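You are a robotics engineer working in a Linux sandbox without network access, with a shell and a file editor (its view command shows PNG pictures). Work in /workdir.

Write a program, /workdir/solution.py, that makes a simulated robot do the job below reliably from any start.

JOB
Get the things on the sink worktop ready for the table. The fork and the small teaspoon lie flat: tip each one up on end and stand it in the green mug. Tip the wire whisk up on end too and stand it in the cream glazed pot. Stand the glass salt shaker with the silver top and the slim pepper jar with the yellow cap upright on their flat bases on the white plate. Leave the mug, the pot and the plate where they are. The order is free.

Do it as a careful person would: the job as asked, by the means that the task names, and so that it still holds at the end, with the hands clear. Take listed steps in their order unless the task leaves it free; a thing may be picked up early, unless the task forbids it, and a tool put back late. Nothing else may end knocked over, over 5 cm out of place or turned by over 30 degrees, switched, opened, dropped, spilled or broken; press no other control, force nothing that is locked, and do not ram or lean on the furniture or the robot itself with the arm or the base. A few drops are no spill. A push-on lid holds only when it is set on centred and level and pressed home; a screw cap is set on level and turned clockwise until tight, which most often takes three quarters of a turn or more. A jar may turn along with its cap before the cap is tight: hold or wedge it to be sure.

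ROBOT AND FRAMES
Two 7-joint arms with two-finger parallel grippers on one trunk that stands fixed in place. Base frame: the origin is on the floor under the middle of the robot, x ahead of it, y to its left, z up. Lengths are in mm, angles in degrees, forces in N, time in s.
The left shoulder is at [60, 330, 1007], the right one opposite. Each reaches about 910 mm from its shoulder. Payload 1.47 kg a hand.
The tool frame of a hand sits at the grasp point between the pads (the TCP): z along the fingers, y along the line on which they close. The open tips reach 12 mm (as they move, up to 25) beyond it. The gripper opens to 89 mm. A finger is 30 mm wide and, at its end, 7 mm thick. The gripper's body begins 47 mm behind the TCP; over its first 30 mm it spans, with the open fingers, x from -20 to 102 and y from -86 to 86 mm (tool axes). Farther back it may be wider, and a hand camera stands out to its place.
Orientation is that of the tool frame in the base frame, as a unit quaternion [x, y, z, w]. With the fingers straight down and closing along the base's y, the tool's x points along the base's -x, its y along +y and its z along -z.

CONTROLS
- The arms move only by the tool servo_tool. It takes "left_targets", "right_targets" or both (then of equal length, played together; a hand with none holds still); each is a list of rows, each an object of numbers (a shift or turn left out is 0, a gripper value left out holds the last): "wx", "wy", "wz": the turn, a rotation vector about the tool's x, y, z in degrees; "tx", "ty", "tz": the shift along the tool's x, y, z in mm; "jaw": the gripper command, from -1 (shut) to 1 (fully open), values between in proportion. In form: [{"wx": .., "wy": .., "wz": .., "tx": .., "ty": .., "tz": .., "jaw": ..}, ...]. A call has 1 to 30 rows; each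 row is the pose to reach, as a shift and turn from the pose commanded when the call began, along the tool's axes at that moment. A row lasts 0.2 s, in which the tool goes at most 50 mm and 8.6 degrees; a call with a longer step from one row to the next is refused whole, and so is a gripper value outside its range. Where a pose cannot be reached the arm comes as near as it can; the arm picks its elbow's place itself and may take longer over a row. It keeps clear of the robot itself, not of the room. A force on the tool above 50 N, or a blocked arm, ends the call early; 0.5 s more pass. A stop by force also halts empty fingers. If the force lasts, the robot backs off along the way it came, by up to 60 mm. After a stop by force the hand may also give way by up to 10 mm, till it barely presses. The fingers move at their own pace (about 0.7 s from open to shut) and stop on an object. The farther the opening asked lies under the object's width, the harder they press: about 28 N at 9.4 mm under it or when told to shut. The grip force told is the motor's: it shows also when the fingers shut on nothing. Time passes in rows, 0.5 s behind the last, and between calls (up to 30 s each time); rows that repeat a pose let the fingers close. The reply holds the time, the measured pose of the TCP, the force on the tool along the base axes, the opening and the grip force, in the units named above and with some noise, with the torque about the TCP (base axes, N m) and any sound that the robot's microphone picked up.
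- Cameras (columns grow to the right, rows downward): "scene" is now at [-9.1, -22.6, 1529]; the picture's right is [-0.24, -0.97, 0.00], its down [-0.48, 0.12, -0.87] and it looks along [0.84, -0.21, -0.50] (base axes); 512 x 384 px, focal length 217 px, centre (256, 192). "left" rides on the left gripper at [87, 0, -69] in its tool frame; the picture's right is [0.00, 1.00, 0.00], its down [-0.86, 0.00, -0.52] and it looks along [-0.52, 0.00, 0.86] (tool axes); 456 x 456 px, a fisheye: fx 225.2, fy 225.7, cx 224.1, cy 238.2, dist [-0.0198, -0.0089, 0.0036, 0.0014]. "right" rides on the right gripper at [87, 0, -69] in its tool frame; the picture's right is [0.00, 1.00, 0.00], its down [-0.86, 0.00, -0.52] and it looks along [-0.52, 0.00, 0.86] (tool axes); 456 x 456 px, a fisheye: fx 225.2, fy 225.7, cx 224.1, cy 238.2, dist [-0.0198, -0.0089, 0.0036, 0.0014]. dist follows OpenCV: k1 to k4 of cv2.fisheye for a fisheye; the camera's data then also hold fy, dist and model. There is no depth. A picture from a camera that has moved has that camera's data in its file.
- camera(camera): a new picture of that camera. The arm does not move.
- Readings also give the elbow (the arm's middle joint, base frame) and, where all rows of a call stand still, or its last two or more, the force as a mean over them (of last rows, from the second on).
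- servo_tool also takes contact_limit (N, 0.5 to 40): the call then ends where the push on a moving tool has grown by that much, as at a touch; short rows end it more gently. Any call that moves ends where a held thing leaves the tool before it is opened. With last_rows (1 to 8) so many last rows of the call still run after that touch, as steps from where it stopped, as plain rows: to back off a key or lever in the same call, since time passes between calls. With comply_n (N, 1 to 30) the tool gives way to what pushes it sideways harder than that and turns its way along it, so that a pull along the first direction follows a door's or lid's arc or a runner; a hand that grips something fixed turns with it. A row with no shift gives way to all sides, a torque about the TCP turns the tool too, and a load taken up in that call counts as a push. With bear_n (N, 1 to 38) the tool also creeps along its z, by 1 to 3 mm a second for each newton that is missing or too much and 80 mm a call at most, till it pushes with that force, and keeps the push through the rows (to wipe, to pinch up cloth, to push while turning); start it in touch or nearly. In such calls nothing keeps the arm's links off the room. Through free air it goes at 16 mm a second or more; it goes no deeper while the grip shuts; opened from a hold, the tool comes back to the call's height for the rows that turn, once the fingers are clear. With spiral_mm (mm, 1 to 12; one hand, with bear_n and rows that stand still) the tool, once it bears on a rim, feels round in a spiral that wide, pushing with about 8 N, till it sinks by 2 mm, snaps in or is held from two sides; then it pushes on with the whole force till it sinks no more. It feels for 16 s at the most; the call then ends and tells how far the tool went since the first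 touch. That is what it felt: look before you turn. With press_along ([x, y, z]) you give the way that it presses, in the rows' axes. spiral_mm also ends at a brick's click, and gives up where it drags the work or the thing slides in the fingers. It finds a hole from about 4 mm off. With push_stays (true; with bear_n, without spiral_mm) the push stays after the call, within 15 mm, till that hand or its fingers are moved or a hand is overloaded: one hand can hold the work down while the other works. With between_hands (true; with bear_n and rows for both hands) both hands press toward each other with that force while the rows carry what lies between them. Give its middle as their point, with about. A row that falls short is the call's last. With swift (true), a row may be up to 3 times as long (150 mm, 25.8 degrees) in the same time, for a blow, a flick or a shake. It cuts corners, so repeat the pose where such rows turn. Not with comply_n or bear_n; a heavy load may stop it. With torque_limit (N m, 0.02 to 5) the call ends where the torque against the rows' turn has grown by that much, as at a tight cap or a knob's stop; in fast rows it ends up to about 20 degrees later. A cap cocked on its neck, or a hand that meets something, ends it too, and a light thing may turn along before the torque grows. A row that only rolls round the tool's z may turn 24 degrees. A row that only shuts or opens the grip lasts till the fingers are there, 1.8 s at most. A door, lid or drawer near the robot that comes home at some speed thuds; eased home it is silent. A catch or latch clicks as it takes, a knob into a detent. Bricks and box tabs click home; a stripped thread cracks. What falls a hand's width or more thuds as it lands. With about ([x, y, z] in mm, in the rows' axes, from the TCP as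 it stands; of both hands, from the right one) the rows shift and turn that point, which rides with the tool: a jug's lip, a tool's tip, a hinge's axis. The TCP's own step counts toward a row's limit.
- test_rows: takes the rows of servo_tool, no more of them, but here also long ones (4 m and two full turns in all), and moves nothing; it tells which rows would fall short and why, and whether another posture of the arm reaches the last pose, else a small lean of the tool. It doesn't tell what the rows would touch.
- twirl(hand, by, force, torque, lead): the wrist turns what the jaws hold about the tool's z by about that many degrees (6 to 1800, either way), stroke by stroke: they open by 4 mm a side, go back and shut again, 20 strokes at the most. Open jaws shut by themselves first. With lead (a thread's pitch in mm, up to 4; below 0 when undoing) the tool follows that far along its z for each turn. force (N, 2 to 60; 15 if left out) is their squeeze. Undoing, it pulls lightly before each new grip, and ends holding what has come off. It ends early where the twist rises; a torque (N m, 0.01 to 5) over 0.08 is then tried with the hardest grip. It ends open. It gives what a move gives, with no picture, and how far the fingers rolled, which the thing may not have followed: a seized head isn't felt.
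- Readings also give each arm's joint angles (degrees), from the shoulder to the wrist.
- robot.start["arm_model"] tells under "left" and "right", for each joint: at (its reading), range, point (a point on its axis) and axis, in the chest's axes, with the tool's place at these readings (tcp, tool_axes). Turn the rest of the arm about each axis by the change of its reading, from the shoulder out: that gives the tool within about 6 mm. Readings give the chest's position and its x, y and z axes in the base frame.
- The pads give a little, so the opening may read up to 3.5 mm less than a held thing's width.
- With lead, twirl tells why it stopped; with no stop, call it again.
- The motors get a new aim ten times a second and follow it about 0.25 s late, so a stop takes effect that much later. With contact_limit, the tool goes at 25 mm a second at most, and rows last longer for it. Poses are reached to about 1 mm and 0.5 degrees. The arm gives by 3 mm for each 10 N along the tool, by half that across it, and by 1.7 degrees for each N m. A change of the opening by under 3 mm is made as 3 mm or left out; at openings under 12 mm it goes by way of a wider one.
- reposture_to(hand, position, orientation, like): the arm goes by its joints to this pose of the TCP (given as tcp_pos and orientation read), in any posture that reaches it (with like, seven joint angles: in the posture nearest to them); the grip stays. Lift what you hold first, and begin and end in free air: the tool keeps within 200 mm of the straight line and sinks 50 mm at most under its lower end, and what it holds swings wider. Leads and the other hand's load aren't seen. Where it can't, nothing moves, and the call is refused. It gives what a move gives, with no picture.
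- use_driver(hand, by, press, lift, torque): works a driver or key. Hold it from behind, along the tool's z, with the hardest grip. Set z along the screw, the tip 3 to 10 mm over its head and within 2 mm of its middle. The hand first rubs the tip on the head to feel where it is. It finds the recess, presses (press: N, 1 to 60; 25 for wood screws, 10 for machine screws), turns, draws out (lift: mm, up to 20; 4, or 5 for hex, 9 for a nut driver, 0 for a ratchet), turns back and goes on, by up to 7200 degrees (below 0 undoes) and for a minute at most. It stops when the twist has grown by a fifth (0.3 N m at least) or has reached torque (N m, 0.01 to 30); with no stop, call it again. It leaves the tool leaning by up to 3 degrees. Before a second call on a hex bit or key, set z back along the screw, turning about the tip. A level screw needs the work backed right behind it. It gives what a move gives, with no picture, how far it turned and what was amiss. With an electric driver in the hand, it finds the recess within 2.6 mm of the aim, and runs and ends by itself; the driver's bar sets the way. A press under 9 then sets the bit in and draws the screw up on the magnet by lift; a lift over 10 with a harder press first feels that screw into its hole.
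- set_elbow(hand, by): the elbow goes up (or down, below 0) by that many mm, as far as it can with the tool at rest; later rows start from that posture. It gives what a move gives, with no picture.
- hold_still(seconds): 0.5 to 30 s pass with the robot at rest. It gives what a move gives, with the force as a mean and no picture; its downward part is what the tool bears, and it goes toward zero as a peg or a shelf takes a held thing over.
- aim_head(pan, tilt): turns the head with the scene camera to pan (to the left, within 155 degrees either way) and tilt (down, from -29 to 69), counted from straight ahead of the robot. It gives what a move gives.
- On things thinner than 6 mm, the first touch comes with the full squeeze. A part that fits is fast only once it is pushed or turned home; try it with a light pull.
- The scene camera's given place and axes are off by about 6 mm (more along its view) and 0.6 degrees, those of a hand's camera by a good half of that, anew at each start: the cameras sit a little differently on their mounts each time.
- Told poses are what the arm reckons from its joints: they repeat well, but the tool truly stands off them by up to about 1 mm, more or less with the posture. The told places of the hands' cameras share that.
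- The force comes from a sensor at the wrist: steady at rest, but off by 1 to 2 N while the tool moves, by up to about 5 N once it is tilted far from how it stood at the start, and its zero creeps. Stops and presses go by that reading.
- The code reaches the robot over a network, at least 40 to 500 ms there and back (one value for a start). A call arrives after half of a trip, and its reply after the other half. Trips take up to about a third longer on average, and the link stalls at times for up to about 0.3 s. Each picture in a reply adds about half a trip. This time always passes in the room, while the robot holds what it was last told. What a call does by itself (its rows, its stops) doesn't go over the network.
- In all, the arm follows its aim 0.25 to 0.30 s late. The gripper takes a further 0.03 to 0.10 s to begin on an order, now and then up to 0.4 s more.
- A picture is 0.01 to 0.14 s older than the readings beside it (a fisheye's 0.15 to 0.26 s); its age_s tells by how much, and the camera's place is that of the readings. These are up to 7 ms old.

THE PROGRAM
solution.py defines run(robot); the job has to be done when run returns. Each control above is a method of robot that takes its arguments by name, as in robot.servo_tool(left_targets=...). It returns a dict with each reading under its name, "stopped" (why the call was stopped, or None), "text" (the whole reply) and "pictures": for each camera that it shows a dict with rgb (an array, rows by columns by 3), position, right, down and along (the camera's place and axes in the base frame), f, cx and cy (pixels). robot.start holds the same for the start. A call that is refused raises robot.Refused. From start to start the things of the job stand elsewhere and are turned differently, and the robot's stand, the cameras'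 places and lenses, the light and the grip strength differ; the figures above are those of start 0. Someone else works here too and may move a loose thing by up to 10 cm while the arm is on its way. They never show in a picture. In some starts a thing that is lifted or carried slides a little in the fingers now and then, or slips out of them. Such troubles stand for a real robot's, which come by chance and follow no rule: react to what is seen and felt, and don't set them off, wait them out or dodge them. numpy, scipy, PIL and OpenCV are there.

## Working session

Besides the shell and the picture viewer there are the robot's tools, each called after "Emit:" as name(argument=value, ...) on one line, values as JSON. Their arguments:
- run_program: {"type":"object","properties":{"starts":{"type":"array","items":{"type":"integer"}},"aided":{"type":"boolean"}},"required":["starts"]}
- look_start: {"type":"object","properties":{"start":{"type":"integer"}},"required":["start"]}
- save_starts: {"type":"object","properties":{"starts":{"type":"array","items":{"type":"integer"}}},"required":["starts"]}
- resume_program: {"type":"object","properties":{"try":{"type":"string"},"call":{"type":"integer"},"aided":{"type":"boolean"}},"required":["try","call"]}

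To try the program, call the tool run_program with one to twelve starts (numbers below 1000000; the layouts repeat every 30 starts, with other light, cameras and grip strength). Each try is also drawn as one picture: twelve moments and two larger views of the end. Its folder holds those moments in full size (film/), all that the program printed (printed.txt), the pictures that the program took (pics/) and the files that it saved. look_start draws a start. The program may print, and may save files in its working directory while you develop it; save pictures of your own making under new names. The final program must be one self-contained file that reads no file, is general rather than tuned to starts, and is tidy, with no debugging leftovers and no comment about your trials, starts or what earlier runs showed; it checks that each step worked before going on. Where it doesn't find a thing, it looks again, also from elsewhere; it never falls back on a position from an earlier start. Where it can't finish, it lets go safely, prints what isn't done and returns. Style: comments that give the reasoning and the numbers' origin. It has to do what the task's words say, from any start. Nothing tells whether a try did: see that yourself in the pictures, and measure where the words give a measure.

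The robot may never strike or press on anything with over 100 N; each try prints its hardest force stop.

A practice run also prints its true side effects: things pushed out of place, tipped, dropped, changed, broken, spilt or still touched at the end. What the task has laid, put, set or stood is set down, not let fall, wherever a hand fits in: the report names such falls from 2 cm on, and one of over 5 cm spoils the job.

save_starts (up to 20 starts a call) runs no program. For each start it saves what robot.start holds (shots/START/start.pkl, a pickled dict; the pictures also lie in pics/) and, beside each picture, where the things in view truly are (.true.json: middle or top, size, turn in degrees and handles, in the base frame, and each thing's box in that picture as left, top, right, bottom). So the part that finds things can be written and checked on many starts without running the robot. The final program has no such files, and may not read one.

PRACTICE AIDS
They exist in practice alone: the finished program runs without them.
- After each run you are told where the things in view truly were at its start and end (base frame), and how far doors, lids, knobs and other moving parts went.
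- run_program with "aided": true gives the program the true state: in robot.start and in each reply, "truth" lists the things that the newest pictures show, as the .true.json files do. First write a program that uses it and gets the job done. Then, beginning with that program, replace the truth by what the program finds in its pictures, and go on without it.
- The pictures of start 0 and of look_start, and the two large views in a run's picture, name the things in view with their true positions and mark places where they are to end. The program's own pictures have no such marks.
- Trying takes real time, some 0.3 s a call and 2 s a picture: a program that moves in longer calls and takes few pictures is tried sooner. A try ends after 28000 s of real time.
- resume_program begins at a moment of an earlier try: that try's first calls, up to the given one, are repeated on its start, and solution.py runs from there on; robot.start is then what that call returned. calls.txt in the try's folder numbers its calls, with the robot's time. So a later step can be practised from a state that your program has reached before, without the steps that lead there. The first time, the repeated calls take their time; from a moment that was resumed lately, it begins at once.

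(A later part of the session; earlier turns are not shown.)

```bash
cd /workdir; ls; ls src dev runs; wc -l src/*; cat src/00_head.py src/10_arm.py src/20_things.py
```

```text
dev
pics
runs
shots
solution.py
src
start0
dev:
base0.py
build.py
cam.py
carve.py
common.py
exp_pinch.py
exp_rep.py
exp_shapes.py
eyes_truth.py
guard.py
hull.pkl
hullview.py
kin.py
lib.py
rect.py
show.py
shp.py
sph.py
t_dbg.py
t_park.py
t_plan.py
truthscene.py
wall.py

runs:
002_start1
004_start1
005_start1
006_start0
007_start23
008_start1
009_start1
010_start25
011_start23
012_start23
013_start0
013_start13
013_start4
014_start4
015_start2
016_start5

src:
00_head.py
10_arm.py
20_things.py
30_room.py
40_rig.py
50_plan.py
55_views.py
80_job.py
  100 src/00_head.py
  126 src/10_arm.py
  103 src/20_things.py
  148 src/30_room.py
  106 src/40_rig.py
  408 src/50_plan.py
   29 src/55_views.py
  173 src/80_job.py
 1193 total
"""Stand fork and teaspoon in the mug, the whisk in the pot, and salt and pepper on the plate.

Everything is in the base frame, in mm and (unless named otherwise) radians.
"""
from functools import cached_property

import cv2
import numpy as np
from scipy.optimize import minimize
from scipy.spatial.transform import Rotation, Slerp
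from scipy.special import expit

HANDS = ("left", "right")
EX, EY, EZ = np.eye(3)
TOP = 910.0       # height of the worktop, a standard kitchen height; each pick confirms it by touch
OPEN = 89.0       # the jaws' full opening


# --------------------------------------------------------------------------- small geometry

def unit(v):
    v = np.asarray(v, float)
    return v / np.maximum(np.linalg.norm(v, axis=-1, keepdims=True), 1e-9)


def turn(axis, angle):
    """Rotation matrices about one unit axis, for an array of angles."""
    k = np.cross(np.eye(3), axis)
    a = np.asarray(angle, float)[..., None, None]
    return np.eye(3) + np.sin(a) * k + (1 - np.cos(a)) * (k @ k)


def apply(rot, v):
    return (rot @ np.asarray(v, float)[..., None])[..., 0]


def inverse(rot):
    return np.swapaxes(rot, -1, -2)


def pose(pos, rot):
    """4x4 poses from (arrays of) positions and rotation matrices."""
    pos, rot = np.asarray(pos, float), np.asarray(rot, float)
    out = np.zeros(np.broadcast_shapes(pos.shape[:-1], rot.shape[:-2]) + (4, 4))
    out[..., :3, :3], out[..., :3, 3], out[..., 3, 3] = rot, pos, 1
    return out


def shifted(frame, by):
    return pose(frame[..., :3, 3] + by, frame[..., :3, :3])


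def carried(frame, points):
    """Points (n, 3) given in a frame (or in an array of frames), in base coordinates."""
    return points @ inverse(frame[..., :3, :3]) + frame[..., None, :3, 3]


def gap_between(a, b):
    """How far two poses lie apart: (mm, degrees)."""
    angle = Rotation.from_matrix(a[:3, :3].T @ b[:3, :3]).magnitude()
    return np.linalg.norm(a[:3, 3] - b[:3, 3]), np.degrees(angle)


def row_lengths(tools, step):
    """The steps between poses (..., n, 4, 4), in servo rows of `step` mm or 7 degrees (8.6 are allowed)."""
    shift = np.linalg.norm(np.diff(tools[..., :3, 3], axis=-2), axis=-1)
    cos = ((tools[..., 1:, :3, :3] * tools[..., :-1, :3, :3]).sum((-1, -2)) - 1) / 2
    return np.maximum(shift / step, np.degrees(np.arccos(np.clip(cos, -1, 1))) / 7)


def as_rows(tools, step):
    """Evenly spaced poses, one for each servo row, along the way through `tools`; the first is left out."""
    tools = np.asarray(tools)
    at = np.r_[0, np.cumsum(row_lengths(tools, step) + 1e-6)]
    t = np.linspace(0, at[-1], int(at[-1]) + 2)[1:]
    rot = Slerp(at, Rotation.from_matrix(tools[:, :3, :3]))(t).as_matrix()
    return pose(np.stack([np.interp(t, at, tools[:, k, 3]) for k in range(3)], -1), rot)


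def heading(angle):
    angle = np.asarray(angle, float)
    return np.stack([np.cos(angle), np.sin(angle), 0 * angle], -1)


def ramp(x):
    """Rises smoothly from 0 at x = 0 to 1 at x = 1."""
    x = np.clip(x, 0, 1)
    return x * x * (3 - 2 * x)


def grid(*axes):
    """All combinations of the given values, one flat array for each."""
    return [a.ravel() for a in np.meshgrid(*axes, indexing="ij")]


def hand_turn(yaw, tilt):
    """Fingers tilted from straight down toward the heading yaw; the camera trails at tilt 0."""
    return turn(EZ, yaw) @ turn(EY, np.pi - np.asarray(tilt, float))


# --------------------------------------------------------------------------- the arms

# Balls that enclose an arm standing straight up, measured in side views of the robot:
# link, then x, y (outward) and z from the shoulder, then radius. The links zigzag well off their axes.
ARM_BALLS = np.array([
    (1, 0, -75, 55, 58), (1, 0, -75, 110, 60), (1, 0, -5, 110, 58),
    (2, 0, 0, 170, 52), (2, 15, -10, 230, 52), (2, 52, -25, 293, 52), (2, 52, 20, 293, 50),
    (3, 52, 68, 293, 50), (3, 15, 78, 340, 48), (3, -22, 70, 388, 54), (3, -25, 5, 388, 56),
    (3, -25, 0, 445, 54), (4, -25, 0, 500, 54), (4, -25, 25, 555, 52), (4, -25, 45, 600, 46),
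    (4, -25, 42, 636, 48), (5, -25, -22, 636, 48), (5, -65, -15, 636, 50), (5, -101, 0, 640, 52),
    (5, -101, 0, 690, 52)], float)
# The gripper's body and camera in the tool frame: x, y, z, radius.
BODY_BALLS = np.array([(0, 0, -150, 52), (0, 12, -114, 50), (0, -12, -114, 50), (0, 22, -73, 27),
                       (0, -22, -73, 27), (88, 0, -82, 28), (58, 0, -105, 18)], float)
# Joint ranges used, in degrees. They stay inside the true ones, since the servo swings the elbow
# far round when a joint nears its end; joint 4 is straight at 23 degrees.
JOINT_RANGE = np.radians([(-150, 150), (-60, 100), (-160, 160), (35, 155), (-163, 163), (-82, 155), (-165, 165)])


def tip_reach(width):
    """How far the tips stand beyond the TCP: a parabola through 12 mm when open and 25 at the most."""
    return 25.1 - (width - 20.0) ** 2 / 370.0


def hand_balls(width):
    """Balls round the gripper at an opening: fingers 30 mm wide, 7 mm thick at the tip, then flaring."""
    y, z = width / 2, tip_reach(width)
    finger = np.array([(-11, y + 3.5, z - 4, 4), (0, y + 3.5, z - 4, 4), (11, y + 3.5, z - 4, 4),
                       (-8, y + 6, z - 16, 8), (8, y + 6, z - 16, 8), (-8, y + 7, z - 30, 8),
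                       (8, y + 7, z - 30, 8), (0, y + 14, z - 48, 18), (0, 45 + 0.19 * width, -62, 25)])
    return np.vstack([BODY_BALLS, finger, finger * [1, -1, 1, 1]])


class Arm:
    """Kinematics of one arm, from the model that the robot tells."""

    def __init__(self, start, hand):
        model = start["arm_model"][hand]
        chest = pose(start["chest position"], np.array(start["chest axes"]).T)
        self.side = 1 if hand == "left" else -1
        self.points = carried(chest, np.array(model["point"]))
        self.axes = unit(np.array(model["axis"]) @ chest[:3, :3].T)
        tool = chest @ pose(model["tcp"], Rotation.from_matrix(np.array(model["tool_axes"]).T).as_matrix())
        # Restate the model at all joints zero, where the axes lie along z and y in turn.
        links = self.links(-np.radians(model["at"]))
        self.points = np.array([carried(f, p[None])[0] for f, p in zip(links, self.points)])
        self.axes = np.array([f[:3, :3] @ a for f, a in zip(links, self.axes)])
        self.tool = links[6] @ tool
        self.shoulder = self.points[0]
        self.home = np.radians(start[hand + "_joint angles"])

    def links(self, q):
        frames, frame = [], np.eye(4)
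        for i in range(7):
            rot = turn(self.axes[i], q[..., i])
            frame = frame @ pose(self.points[i] - rot @ self.points[i], rot)
            frames.append(frame)
        return frames

    def forward(self, q):
        return self.links(q)[6] @ self.tool

    def balls(self, q):
        """Centres of ARM_BALLS, and the tool's pose."""
        links = self.links(q)
        local = self.shoulder + ARM_BALLS[:, 1:4] * [1, self.side, 1]
        parts = [carried(links[k], local[ARM_BALLS[:, 0] == k]) for k in range(1, 6)]
        return np.concatenate(parts, -2), links[6] @ self.tool

    def solve(self, tools, step=5.0):
        """All postures for tool poses (n, 4, 4), with joint 7 tried every `step` degrees.

        With joint 7 given, the wrist's centre is known, and the rest follows in closed form.
        Returns the index of the pose for each posture, and the postures.
        """
        sign = np.sign(self.axes[:, 1] + self.axes[:, 2])
        upper, fore = self.points[3] - self.shoulder, self.points[4] - self.points[3]
        index, t7 = grid(np.arange(len(tools)), np.radians(np.arange(-160, 161, step)))
        r6 = tools[index, :3, :3] @ self.tool[:3, :3].T @ turn(EZ, -t7)
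        wrist = tools[index, :3, 3] - r6 @ (self.tool[:3, 3] - self.points[4]) - self.shoulder
        cos = ((wrist ** 2).sum(-1) - upper @ upper - fore @ fore) / (2 * np.linalg.norm(upper) * np.linalg.norm(fore))
        t4 = np.arctan2(upper[0], upper[2]) - np.arctan2(fore[0], fore[2]) + np.arccos(np.clip(cos, -1, 1))
        v, w = turn(EY, -t4) @ upper + fore, apply(inverse(r6), wrist)
        keep = (t4 > JOINT_RANGE[3, 0]) & (np.abs(w[:, 1]) < np.abs(v[:, 0]))
        index, t7, r6, t4, v, w = (a[keep] for a in (index, t7, r6, t4, v, w))
        found = []
        roll = np.arcsin(-w[:, 1] / v[:, 0])
        for t5 in (roll, np.pi - roll):
            t6 = np.arctan2(v[:, 0] * np.cos(t5), v[:, 2]) - np.arctan2(w[:, 0], w[:, 2])
            r3 = r6 @ turn(EY, -t6) @ turn(EZ, -t5) @ turn(EY, -t4)
            t1, t3 = np.arctan2(r3[:, 1, 2], r3[:, 0, 2]), np.arctan2(r3[:, 2, 1], -r3[:, 2, 0])
            t2 = np.arccos(np.clip(r3[:, 2, 2], -1, 1))
            found.append(np.stack([t1, t2, t3, t4, t5, t6, t7], -1))
            found.append(np.stack([t1 + np.pi, -t2, t3 + np.pi, t4, t5, t6, t7], -1))
        q = (np.concatenate(found) * sign + np.pi) % (2 * np.pi) - np.pi
        keep = joint_room(q) > 0
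        return np.tile(index, 4)[keep], q[keep]

    def follow(self, q, tools):
        """The postures that the servo takes along tool poses (..., n, 4, 4): it moves the joints as little as it can.

        Also returns whether the way stays within the arm's reach and the joint ranges.
        """
        q = np.broadcast_to(q, tools.shape[:-3] + (7,))
        least_room = np.minimum(joint_room(q), 0) - np.radians(3)
        path = []
        for goal in np.moveaxis(tools, -3, 0):
            for _ in range(2):
                links = np.stack(self.links(q), -3)
                now = links[..., 6, :, :] @ self.tool
                twist = np.cross(now[..., :3, :3], goal[..., :3, :3], axis=-2).sum(-1) / 2
                error = np.concatenate([(goal - now)[..., :3, 3] / 300, twist], -1)
                axes = apply(links[..., :3, :3], self.axes)
                lever = now[..., None, :3, 3] - apply(links[..., :3, :3], self.points) - links[..., :3, 3]
                jac = np.concatenate([np.cross(axes, lever) / 300, axes], -1)
                q = q + (jac @ np.linalg.solve(inverse(jac) @ jac + 1e-4 * np.eye(6), error[..., None]))[..., 0]
            path.append(q)
        path = np.stack(path, -2)
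        short = np.linalg.norm((self.forward(path) - tools)[..., :3, 3], axis=-1).max(-1)
        return path, (short < 2) & (joint_room(path).min(-1) > least_room)


def joint_room(q):
    return np.minimum(q - JOINT_RANGE[:, 0], JOINT_RANGE[:, 1] - q).min(-1)


# --------------------------------------------------------------------------- the things

class Vessel:
    """Mug, pot or plate: round, with its outer and inner radius, its rim's and its floor's height."""

    def __init__(self, name, outer, inner, rim, floor):
        self.name, self.outer, self.inner, self.rim, self.floor = name, outer, inner, TOP + rim, TOP + floor


class Item:
    """A loose thing, described as it lies: x runs to the end that will be its foot, z is up.

    The profile's rows are x, half the width there, and the height of the centre line.
    """

    def __init__(self, name, vessel, profile, grips, tilts, thick, middle=(), round_=False, stands=False):
        self.name, self.vessel, self.thick = name, vessel, thick
        self.grips, self.tilts, self.middle = grips, tilts, middle
        self.round, self.stands = round_, stands
        self.profile = np.array(profile, float)
        self.ends = self.profile[[0, -1], 0]
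        # The line on which it stands runs from the foot to the point 80 mm up, where it meets a mug's rim.
        self.foot = self.centre_line(self.ends[1])
        self.up = unit(self.centre_line(self.ends[1] - 80) - self.foot)
        x = np.linspace(self.ends[0] + 6, self.ends[1] - 6, int(np.ptp(self.ends) / 22) + 2)
        self.balls = np.c_[self.centre_line(x), np.maximum(self.half_width(x), 6)]

    def half_width(self, x):
        return np.interp(x, self.profile[:, 0], self.profile[:, 1])

    def centre_line(self, x):
        x = np.asarray(x, float)
        return np.stack([x, 0 * x, np.interp(x, self.profile[:, 0], self.profile[:, 2])], -1)

    def skin(self):
        """Points on its surface: both edges of a flat thing, rings round a round one."""
        x = np.linspace(*self.ends, 40)
        angle = np.arange(0, 2 * np.pi, np.pi / 4 if self.round else np.pi)
        ring = np.stack([0 * angle, np.cos(angle), np.sin(angle)], -1)
        return (self.centre_line(x)[:, None] + self.half_width(x)[:, None, None] * ring).reshape(-1, 3)

    def rods(self, frame):
        """The thing as an obstacle: a rod for each third of its length."""
        cuts = np.linspace(*self.ends, 4)
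        rods = []
        for a, b in zip(cuts[:-1], cuts[1:]):
            radius = self.half_width(np.linspace(a, b, 6)).max()
            inset = 0.4 * radius
            ends = carried(frame, self.centre_line([a + inset, b - inset]))
            rods.append(np.r_[ends.ravel(), radius])
        return rods


# All sizes were measured in close pictures from above and from the side.
MUG = Vessel("mug", outer=43, inner=39, rim=80, floor=5)
POT = Vessel("pot", outer=107, inner=84, rim=215, floor=10)
PLATE = Vessel("plate", outer=101, inner=58, rim=20, floor=6)
# Cutlery and whisk go in head first, held near the handle's end, so the hand stays above the rim.
SPOON = Item("teaspoon", MUG, [(-70, 3, 1.5), (-66, 4.5, 1.5), (-45, 4, 2), (-20, 3.2, 7), (10, 2.2, 13), (24, 2.2, 13),
                               (28, 5, 12), (35, 11, 11), (48, 14, 10), (60, 11.5, 10), (67, 6, 10), (70, 0, 10)],
             grips=(-32, -38), tilts=(0, 8, -8), middle=(8, -8), thick=8)
FORK = Item("fork", MUG, [(-97, 3, 3), (-92, 5.5, 2), (-60, 5, 4), (-20, 3.3, 9), (5, 2.5, 13), (15, 3.5, 12),
                          (25, 8, 10), (33, 11.5, 7), (50, 12.3, 2), (65, 12, 2), (80, 11.6, 10), (97, 11, 22)],
            grips=(-30, -45, -60), tilts=(0, 12, 24, -12), middle=(-5, -35, -65), thick=10)
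WHISK = Item("whisk", POT, [(-145, 4, 9.5), (-134, 4, 10), (-133, 10.3, 10), (-19, 10.3, 17.6), (-18, 4, 17.7),
                            (10, 8, 19.5), (40, 17, 21.5), (70, 24, 23.5), (95, 27, 25), (120, 24, 26.7),
                            (138, 13, 28), (145, 0, 28.4)],
             grips=(-108, -118, -98), tilts=(0, 12, 24, 36, -12, -24), middle=(-45, -80, -115), thick=21, round_=True)
SALT = Item("salt shaker", PLATE, [(-44, 5, 17), (-40, 11, 17), (-34, 15, 17.5), (-22, 15, 18), (-10, 17.5, 18.5),
                                   (20, 20, 20), (44, 21, 21)],
            grips=(-12,), tilts=(15, 30, 45, 60, 0), middle=(0,), thick=36, round_=True, stands=True)
PEPPER = Item("pepper jar", PLATE, [(-52, 19.5, 21.5), (-34, 19.5, 21.5), (-33, 17, 21.5), (-28, 17, 21.5),
                                    (-22, 21.5, 21.5), (51, 21.5, 21.5)],
              grips=(-12,), tilts=(15, 30, 45, 60, 0), middle=(0,), thick=43, round_=True, stands=True)
ITEMS = (SPOON, FORK, WHISK, SALT, PEPPER)
VESSELS = (MUG, POT, PLATE)


def lying(xy, yaw, z=TOP):
    """The frame of a thing that lies flat with its foot toward yaw."""
    xy = np.asarray(xy, float)
    return pose(np.concatenate([xy, z + 0 * xy[..., :1]], -1), turn(EZ, yaw))


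def erect(item, yaw):
    """Rotations that stand a thing on its foot; what was its upper side then looks away from yaw."""
    return turn(EZ, np.asarray(yaw) + np.pi) @ turn(EY, np.arctan2(-item.up[0], item.up[2]))


def standing(item, xy, yaw=0.0, z=TOP):
    """The frame of a shaker that stands on its base at xy."""
    xy, rot = np.asarray(xy, float), erect(item, yaw)
    return pose(np.concatenate([xy, z + 0 * xy[..., :1]], -1) - apply(rot, item.foot), rot)


def is_upright(item, frame):
    return (frame[:3, :3] @ item.up)[2] > 0.5


def foot_of(item, frame):
    return carried(frame, item.foot[None])[..., 0, :]
```

```bash
cd /workdir; cat src/30_room.py src/40_rig.py
```

```text
# --------------------------------------------------------------------------- the room

DEPTH = 610.0     # the worktop from its front edge to its back edge
FREE_LENGTH = 620.0   # from the worktop's end to the sink's rim
FENCE_GAP = 35.0  # the fence's posts stand 40 mm behind the worktop; 5 mm allow for error


class Room:
    """What the arm has to keep clear of.

    The worktop's frame has its origin at the free front corner, x toward the fence, y toward the sink.
    """

    def __init__(self, worktop, drums=(), rods=()):
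        self.worktop = worktop
        tap = carried(worktop, np.array([[480.0, 910.0, 0.0]]))[0]
        # Upright drums (x, y, radius, top): the tap with its spout, the robot's neck and head, and
        # the room beside each shoulder, where a laden table may stand.
        fixed = [(tap[0], tap[1], 150, 1300), (-40, 0, 120, 1650), (-50, 850, 380, 1100), (-50, -850, 380, 1100)]
        self.drums = np.array(fixed + list(drums), np.float32)
        # Rods with round ends: both ends and the radius.
        self.rods = np.array(list(rods), np.float32).reshape(-1, 7)

    def on_top(self, points):
        """How far points lie inside the free part of the worktop, seen from above."""
        local = (points - self.worktop[:3, 3]) @ self.worktop[:3, :3]
        x, y = local[..., 0], local[..., 1]
        return np.minimum(np.minimum(x, DEPTH - x), np.minimum(y, FREE_LENGTH - y))

    def clearance(self, centres, radii, top=True):
        """The smallest gap of each set of balls (..., n, 3) to the room."""
        p = centres.astype(np.float32)
        x, y, z = p[..., 0], p[..., 1], p[..., 2]
        gap = DEPTH + FENCE_GAP - (p - self.worktop[:3, 3]) @ self.worktop[:3, 0]
        if top:
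            gap = np.minimum(gap, z - TOP)
        for cx, cy, radius, height in self.drums:
            out, over = np.hypot(x - cx, y - cy) - radius, z - height
            inside = np.minimum(np.maximum(out, over), 0)
            gap = np.minimum(gap, np.hypot(np.maximum(out, 0), np.maximum(over, 0)) + inside)
        for rod in self.rods:
            gap = np.minimum(gap, rod_distance(p, rod[:3], rod[3:6]) - rod[6])
        return (gap - radii).min(-1)


def rod_distance(points, a, b):
    d, along = points - a, b - a
    t = np.clip(d @ along / (along @ along + 1e-6), 0, 1)
    d = d - t[..., None] * along
    return np.sqrt(np.einsum("...i,...i", d, d))


def arm_rods(arm, q):
    """A resting arm as a few rods, for the other one to keep clear of."""
    centres, tool = arm.balls(q)
    hand = carried(tool, np.array([(0, 0, -150), (0, 0, -40), (88, 0, -82), (0, 60, -20), (0, -60, -20)], float))
    pairs = [(centres[0], centres[1], 62), (centres[2], centres[5], 58), (centres[5], centres[7], 52),
             (centres[7], centres[9], 56), (centres[10], centres[16], 58), (centres[15], centres[18], 54),
             (centres[18], hand[0], 54), (hand[0], hand[1], 60), (hand[0], hand[2], 32), (hand[3], hand[4], 42)]
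    return [np.r_[a, b, r] for a, b, r in pairs]


# --------------------------------------------------------------------------- free moves

class Body:
    """An arm with its jaws at some opening, in a room."""

    def __init__(self, arm, room, width):
        self.arm, self.room = arm, room
        self.hand = hand_balls(width)

    def arm_clearance(self, q):
        centres, tool = self.arm.balls(q)
        return self._arm_clearance(centres, tool)

    def _arm_clearance(self, centres, tool):
        gap = self.room.clearance(centres, ARM_BALLS[:, 4])
        # The camera can fold back onto the arm's own links up to the forearm.
        camera = carried(tool, BODY_BALLS[5:6, :3])
        own = np.linalg.norm(centres[..., :15, :] - camera, axis=-1) - ARM_BALLS[:15, 4] - BODY_BALLS[5, 3]
        return np.minimum(gap, own.min(-1))

    def hand_clearance(self, tools, touching=False):
        """With `touching`, the fingers may reach the worktop; the gripper's body never may."""
        centres = carried(tools, self.hand[:, :3])
        gap = self.room.clearance(centres, self.hand[:, 3], top=not touching)
        big = self.hand[:, 3] > 15
        return np.minimum(gap, (centres[..., big, 2] - self.hand[big, 3] - TOP).min(-1))

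    def clearance(self, q):
        """The smallest gap of arm and hand."""
        centres, tool = self.arm.balls(q)
        return np.minimum(self._arm_clearance(centres, tool), self.hand_clearance(tool))

    def can_follow(self, q, *tools, least=8.0):
        """The posture after the servo's straight moves through the tool poses; None if the arm cannot make them."""
        path, fine = self.arm.follow(q, as_rows([self.arm.forward(q), *tools], 25))
        gap = self.arm_clearance(np.vstack([q, path]))
        return path[-1] if fine and gap.min() > min(least, gap[0] - 1) else None


def find_route(body, start, goal):
    """Postures to pass through, joined by straight lines in joint space; None if no way is found.

    Two via points are moved about by the cross-entropy method until the way is short and clear.
    """
    wanted, least = 35.0, 15.0
    ends = body.clearance(np.array([start, goal]))
    weight = np.array([1, 1, 0.8, 0.8, 0.4, 0.4, 0.3])

    def judge(ways, steps):
        t = (np.arange(steps) + 0.5)[:, None] / steps
        q = (ways[:, :-1, None] + t * np.diff(ways, axis=1)[:, :, None]).reshape(len(ways), -1, 7)
        gap = body.clearance(q)
        # Next to an end that is itself tight, the gap need only grow as the arm leaves it.
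        eased = np.minimum(ends[0] + 25 * np.linalg.norm(q - start, axis=-1),
                           ends[1] + 25 * np.linalg.norm(q - goal, axis=-1)) - 3
        fault = np.maximum(np.minimum(least, eased) - gap, 0).max(1)
        cost = np.linalg.norm(np.diff(ways, axis=1) * weight, axis=-1).sum(1)
        cost += 0.05 * np.maximum(np.minimum(wanted, eased) - gap, 0).max(1)
        return cost + 0.3 * fault + 2 * (fault > 0), fault

    def is_clear(way):
        steps = int(np.abs(np.diff(way, axis=0)).max() / 0.015) + 2
        return judge(way[None], steps)[1][0] <= 0

    straight = np.array([start, goal])
    if is_clear(straight):
        return straight
    rng = np.random.default_rng(0)
    for spread, steps in ((0.2, 8), (0.45, 12), (0.8, 16)):
        mean = start + np.array([[1 / 3], [2 / 3]]) * (goal - start)
        sigma, best = np.full((2, 7), spread), mean
        for _ in range(14):
            # Half of the scatter moves both via points together, which lifts a whole stretch.
            via = mean + sigma * (rng.normal(size=(90, 2, 7)) + rng.normal(size=(90, 1, 7))) / np.sqrt(2)
            via[0] = best
            via = np.clip(via, *JOINT_RANGE.T)
            ways = np.concatenate([np.broadcast_to(start, (90, 1, 7)), via, np.broadcast_to(goal, (90, 1, 7))], 1)
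            order = np.argsort(judge(ways, steps)[0])[:14]
            best, mean = via[order[0]], via[order].mean(0)
            sigma = 0.4 * sigma + 0.6 * via[order].std(0) + 0.005
        for way in ways[order[:5]]:
            if is_clear(way):
                return way
    return None


# --------------------------------------------------------------------------- driving the robot

# With joint 6 bent backward, reposture_to may take another posture than it is asked for.
# It is therefore aimed only at postures with joint 6 above this; the servo does the rest.
WRIST_BENT = np.radians(10)


class Setback(Exception):
    """A step did not go as planned; the job looks again and tries anew."""


class Rig:
    """The robot's controls, with poses as 4x4 matrices and the last readings at hand."""

    def __init__(self, robot):
        self.robot = robot
        self.now = dict(robot.start)
        self.arms = {hand: Arm(robot.start, hand) for hand in HANDS}

    def _note(self, reply):
        self.now.update(reply)
        return reply["stopped"]

    def joints(self, hand):
        return np.radians(self.now[hand + "_joint angles"])

    def tool(self, hand):
        return pose(self.now[hand + "_tcp_pos"], Rotation.from_quat(self.now[hand + "_orientation"]).as_matrix())

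    def width(self, hand):
        return self.now[hand + "_grip_width"]

    def force(self, hand):
        return np.array(self.now[hand + "_contact_force"])

    def rest(self, seconds=0.5):
        self._note(self.robot.hold_still(seconds=seconds))

    def jaws(self, hand, width):
        """Sets the opening; 0 shuts with the full grip. Repeated rows let the fingers settle."""
        row = {"jaw": float(np.clip(2 * width / OPEN - 1, -1, 1))}
        return self._note(self.robot.servo_tool(**{hand + "_targets": [row] * 3}))

    def glide(self, hand, tools, step=20.0, touch=None):
        """Moves the tool through poses at `step` mm a row; with `touch` (N) it ends at a contact.

        Returns why it stopped early, or None.
        """
        limit = {} if touch is None else {"contact_limit": touch}
        poses = as_rows([self.tool(hand), *tools], step)
        # 24 rows turn by less than half a turn, so a row's rotation vector is never in doubt.
        for part in np.array_split(poses, (len(poses) + 23) // 24):
            moves = np.linalg.inv(self.tool(hand)) @ part
            rows = np.c_[moves[:, :3, 3], Rotation.from_matrix(moves[:, :3, :3]).as_rotvec(degrees=True)]
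            rows = [dict(zip(("tx", "ty", "tz", "wx", "wy", "wz"), row)) for row in rows.tolist()]
            stopped = self._note(self.robot.servo_tool(**{hand + "_targets": rows}, **limit))
            if stopped:
                return stopped
            off, turned = gap_between(self.tool(hand), part[-1])
            if off > 8 or turned > 4:
                return "the arm fell short"
        return None

    def line(self, hand, goal, step=20.0, touch=None):
        return self.glide(hand, [goal], step, touch)

    def swing(self, hand, goal, splits=2):
        """Moves straight in joint space; a move that the robot refuses is tried in halves."""
        tool = self.arms[hand].forward(goal)
        try:
            stopped = self._note(self.robot.reposture_to(
                hand=hand, position=tool[:3, 3].tolist(), like=np.degrees(goal).tolist(),
                orientation=Rotation.from_matrix(tool[:3, :3]).as_quat().tolist()))
        except self.robot.Refused as refusal:
            if splits == 0:
                raise Setback(f"the {hand} arm refused a move: {refusal}")
            self.swing(hand, (self.joints(hand) + goal) / 2, splits - 1)
            return self.swing(hand, goal, splits - 1)
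        if stopped:
            raise Setback(stopped)
        # With the upper arm upright, joints 1 and 3 may trade some 20 degrees without moving the elbow.
        if np.abs(self.joints(hand) - goal).max() > np.radians(25):
            raise Setback(f"the {hand} arm took another posture than was asked")

    def travel(self, hand, body, way):
        """Follows a route in legs so short that the robot has no cause to seek a way of its own."""
        t = np.linspace(0, 1, 9)[:, None]
        for a, b in zip(way[:-1], way[1:]):
            for legs in range(1, 6):
                stops = a + np.linspace(0, 1, legs + 1)[:, None] * (b - a)
                tools = body.arm.forward(stops[:-1, None] + t * (b - a) / legs)
                tcp = tools[..., :3, 3]
                astray = np.linalg.norm(tcp - (tcp[:, :1] + t * (tcp[:, -1:] - tcp[:, :1])), axis=-1).max()
                sunk = (np.minimum(tcp[:, 0, 2], tcp[:, -1, 2]) - tcp[..., 2].min(1)).max()
                if astray < 100 and sunk < 25:     # half of what reposture_to allows itself
                    break
            for stop, leg in zip(stops[1:], tools):
                if stop[5] > WRIST_BENT or body.can_follow(self.joints(hand), *leg[1:]) is None:
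                    self.swing(hand, stop)
                elif stopped := self.glide(hand, leg[1:], step=40):
                    raise Setback(stopped)

    def picture(self, camera):
        return self.robot.camera(camera=camera)["pictures"][camera]
```

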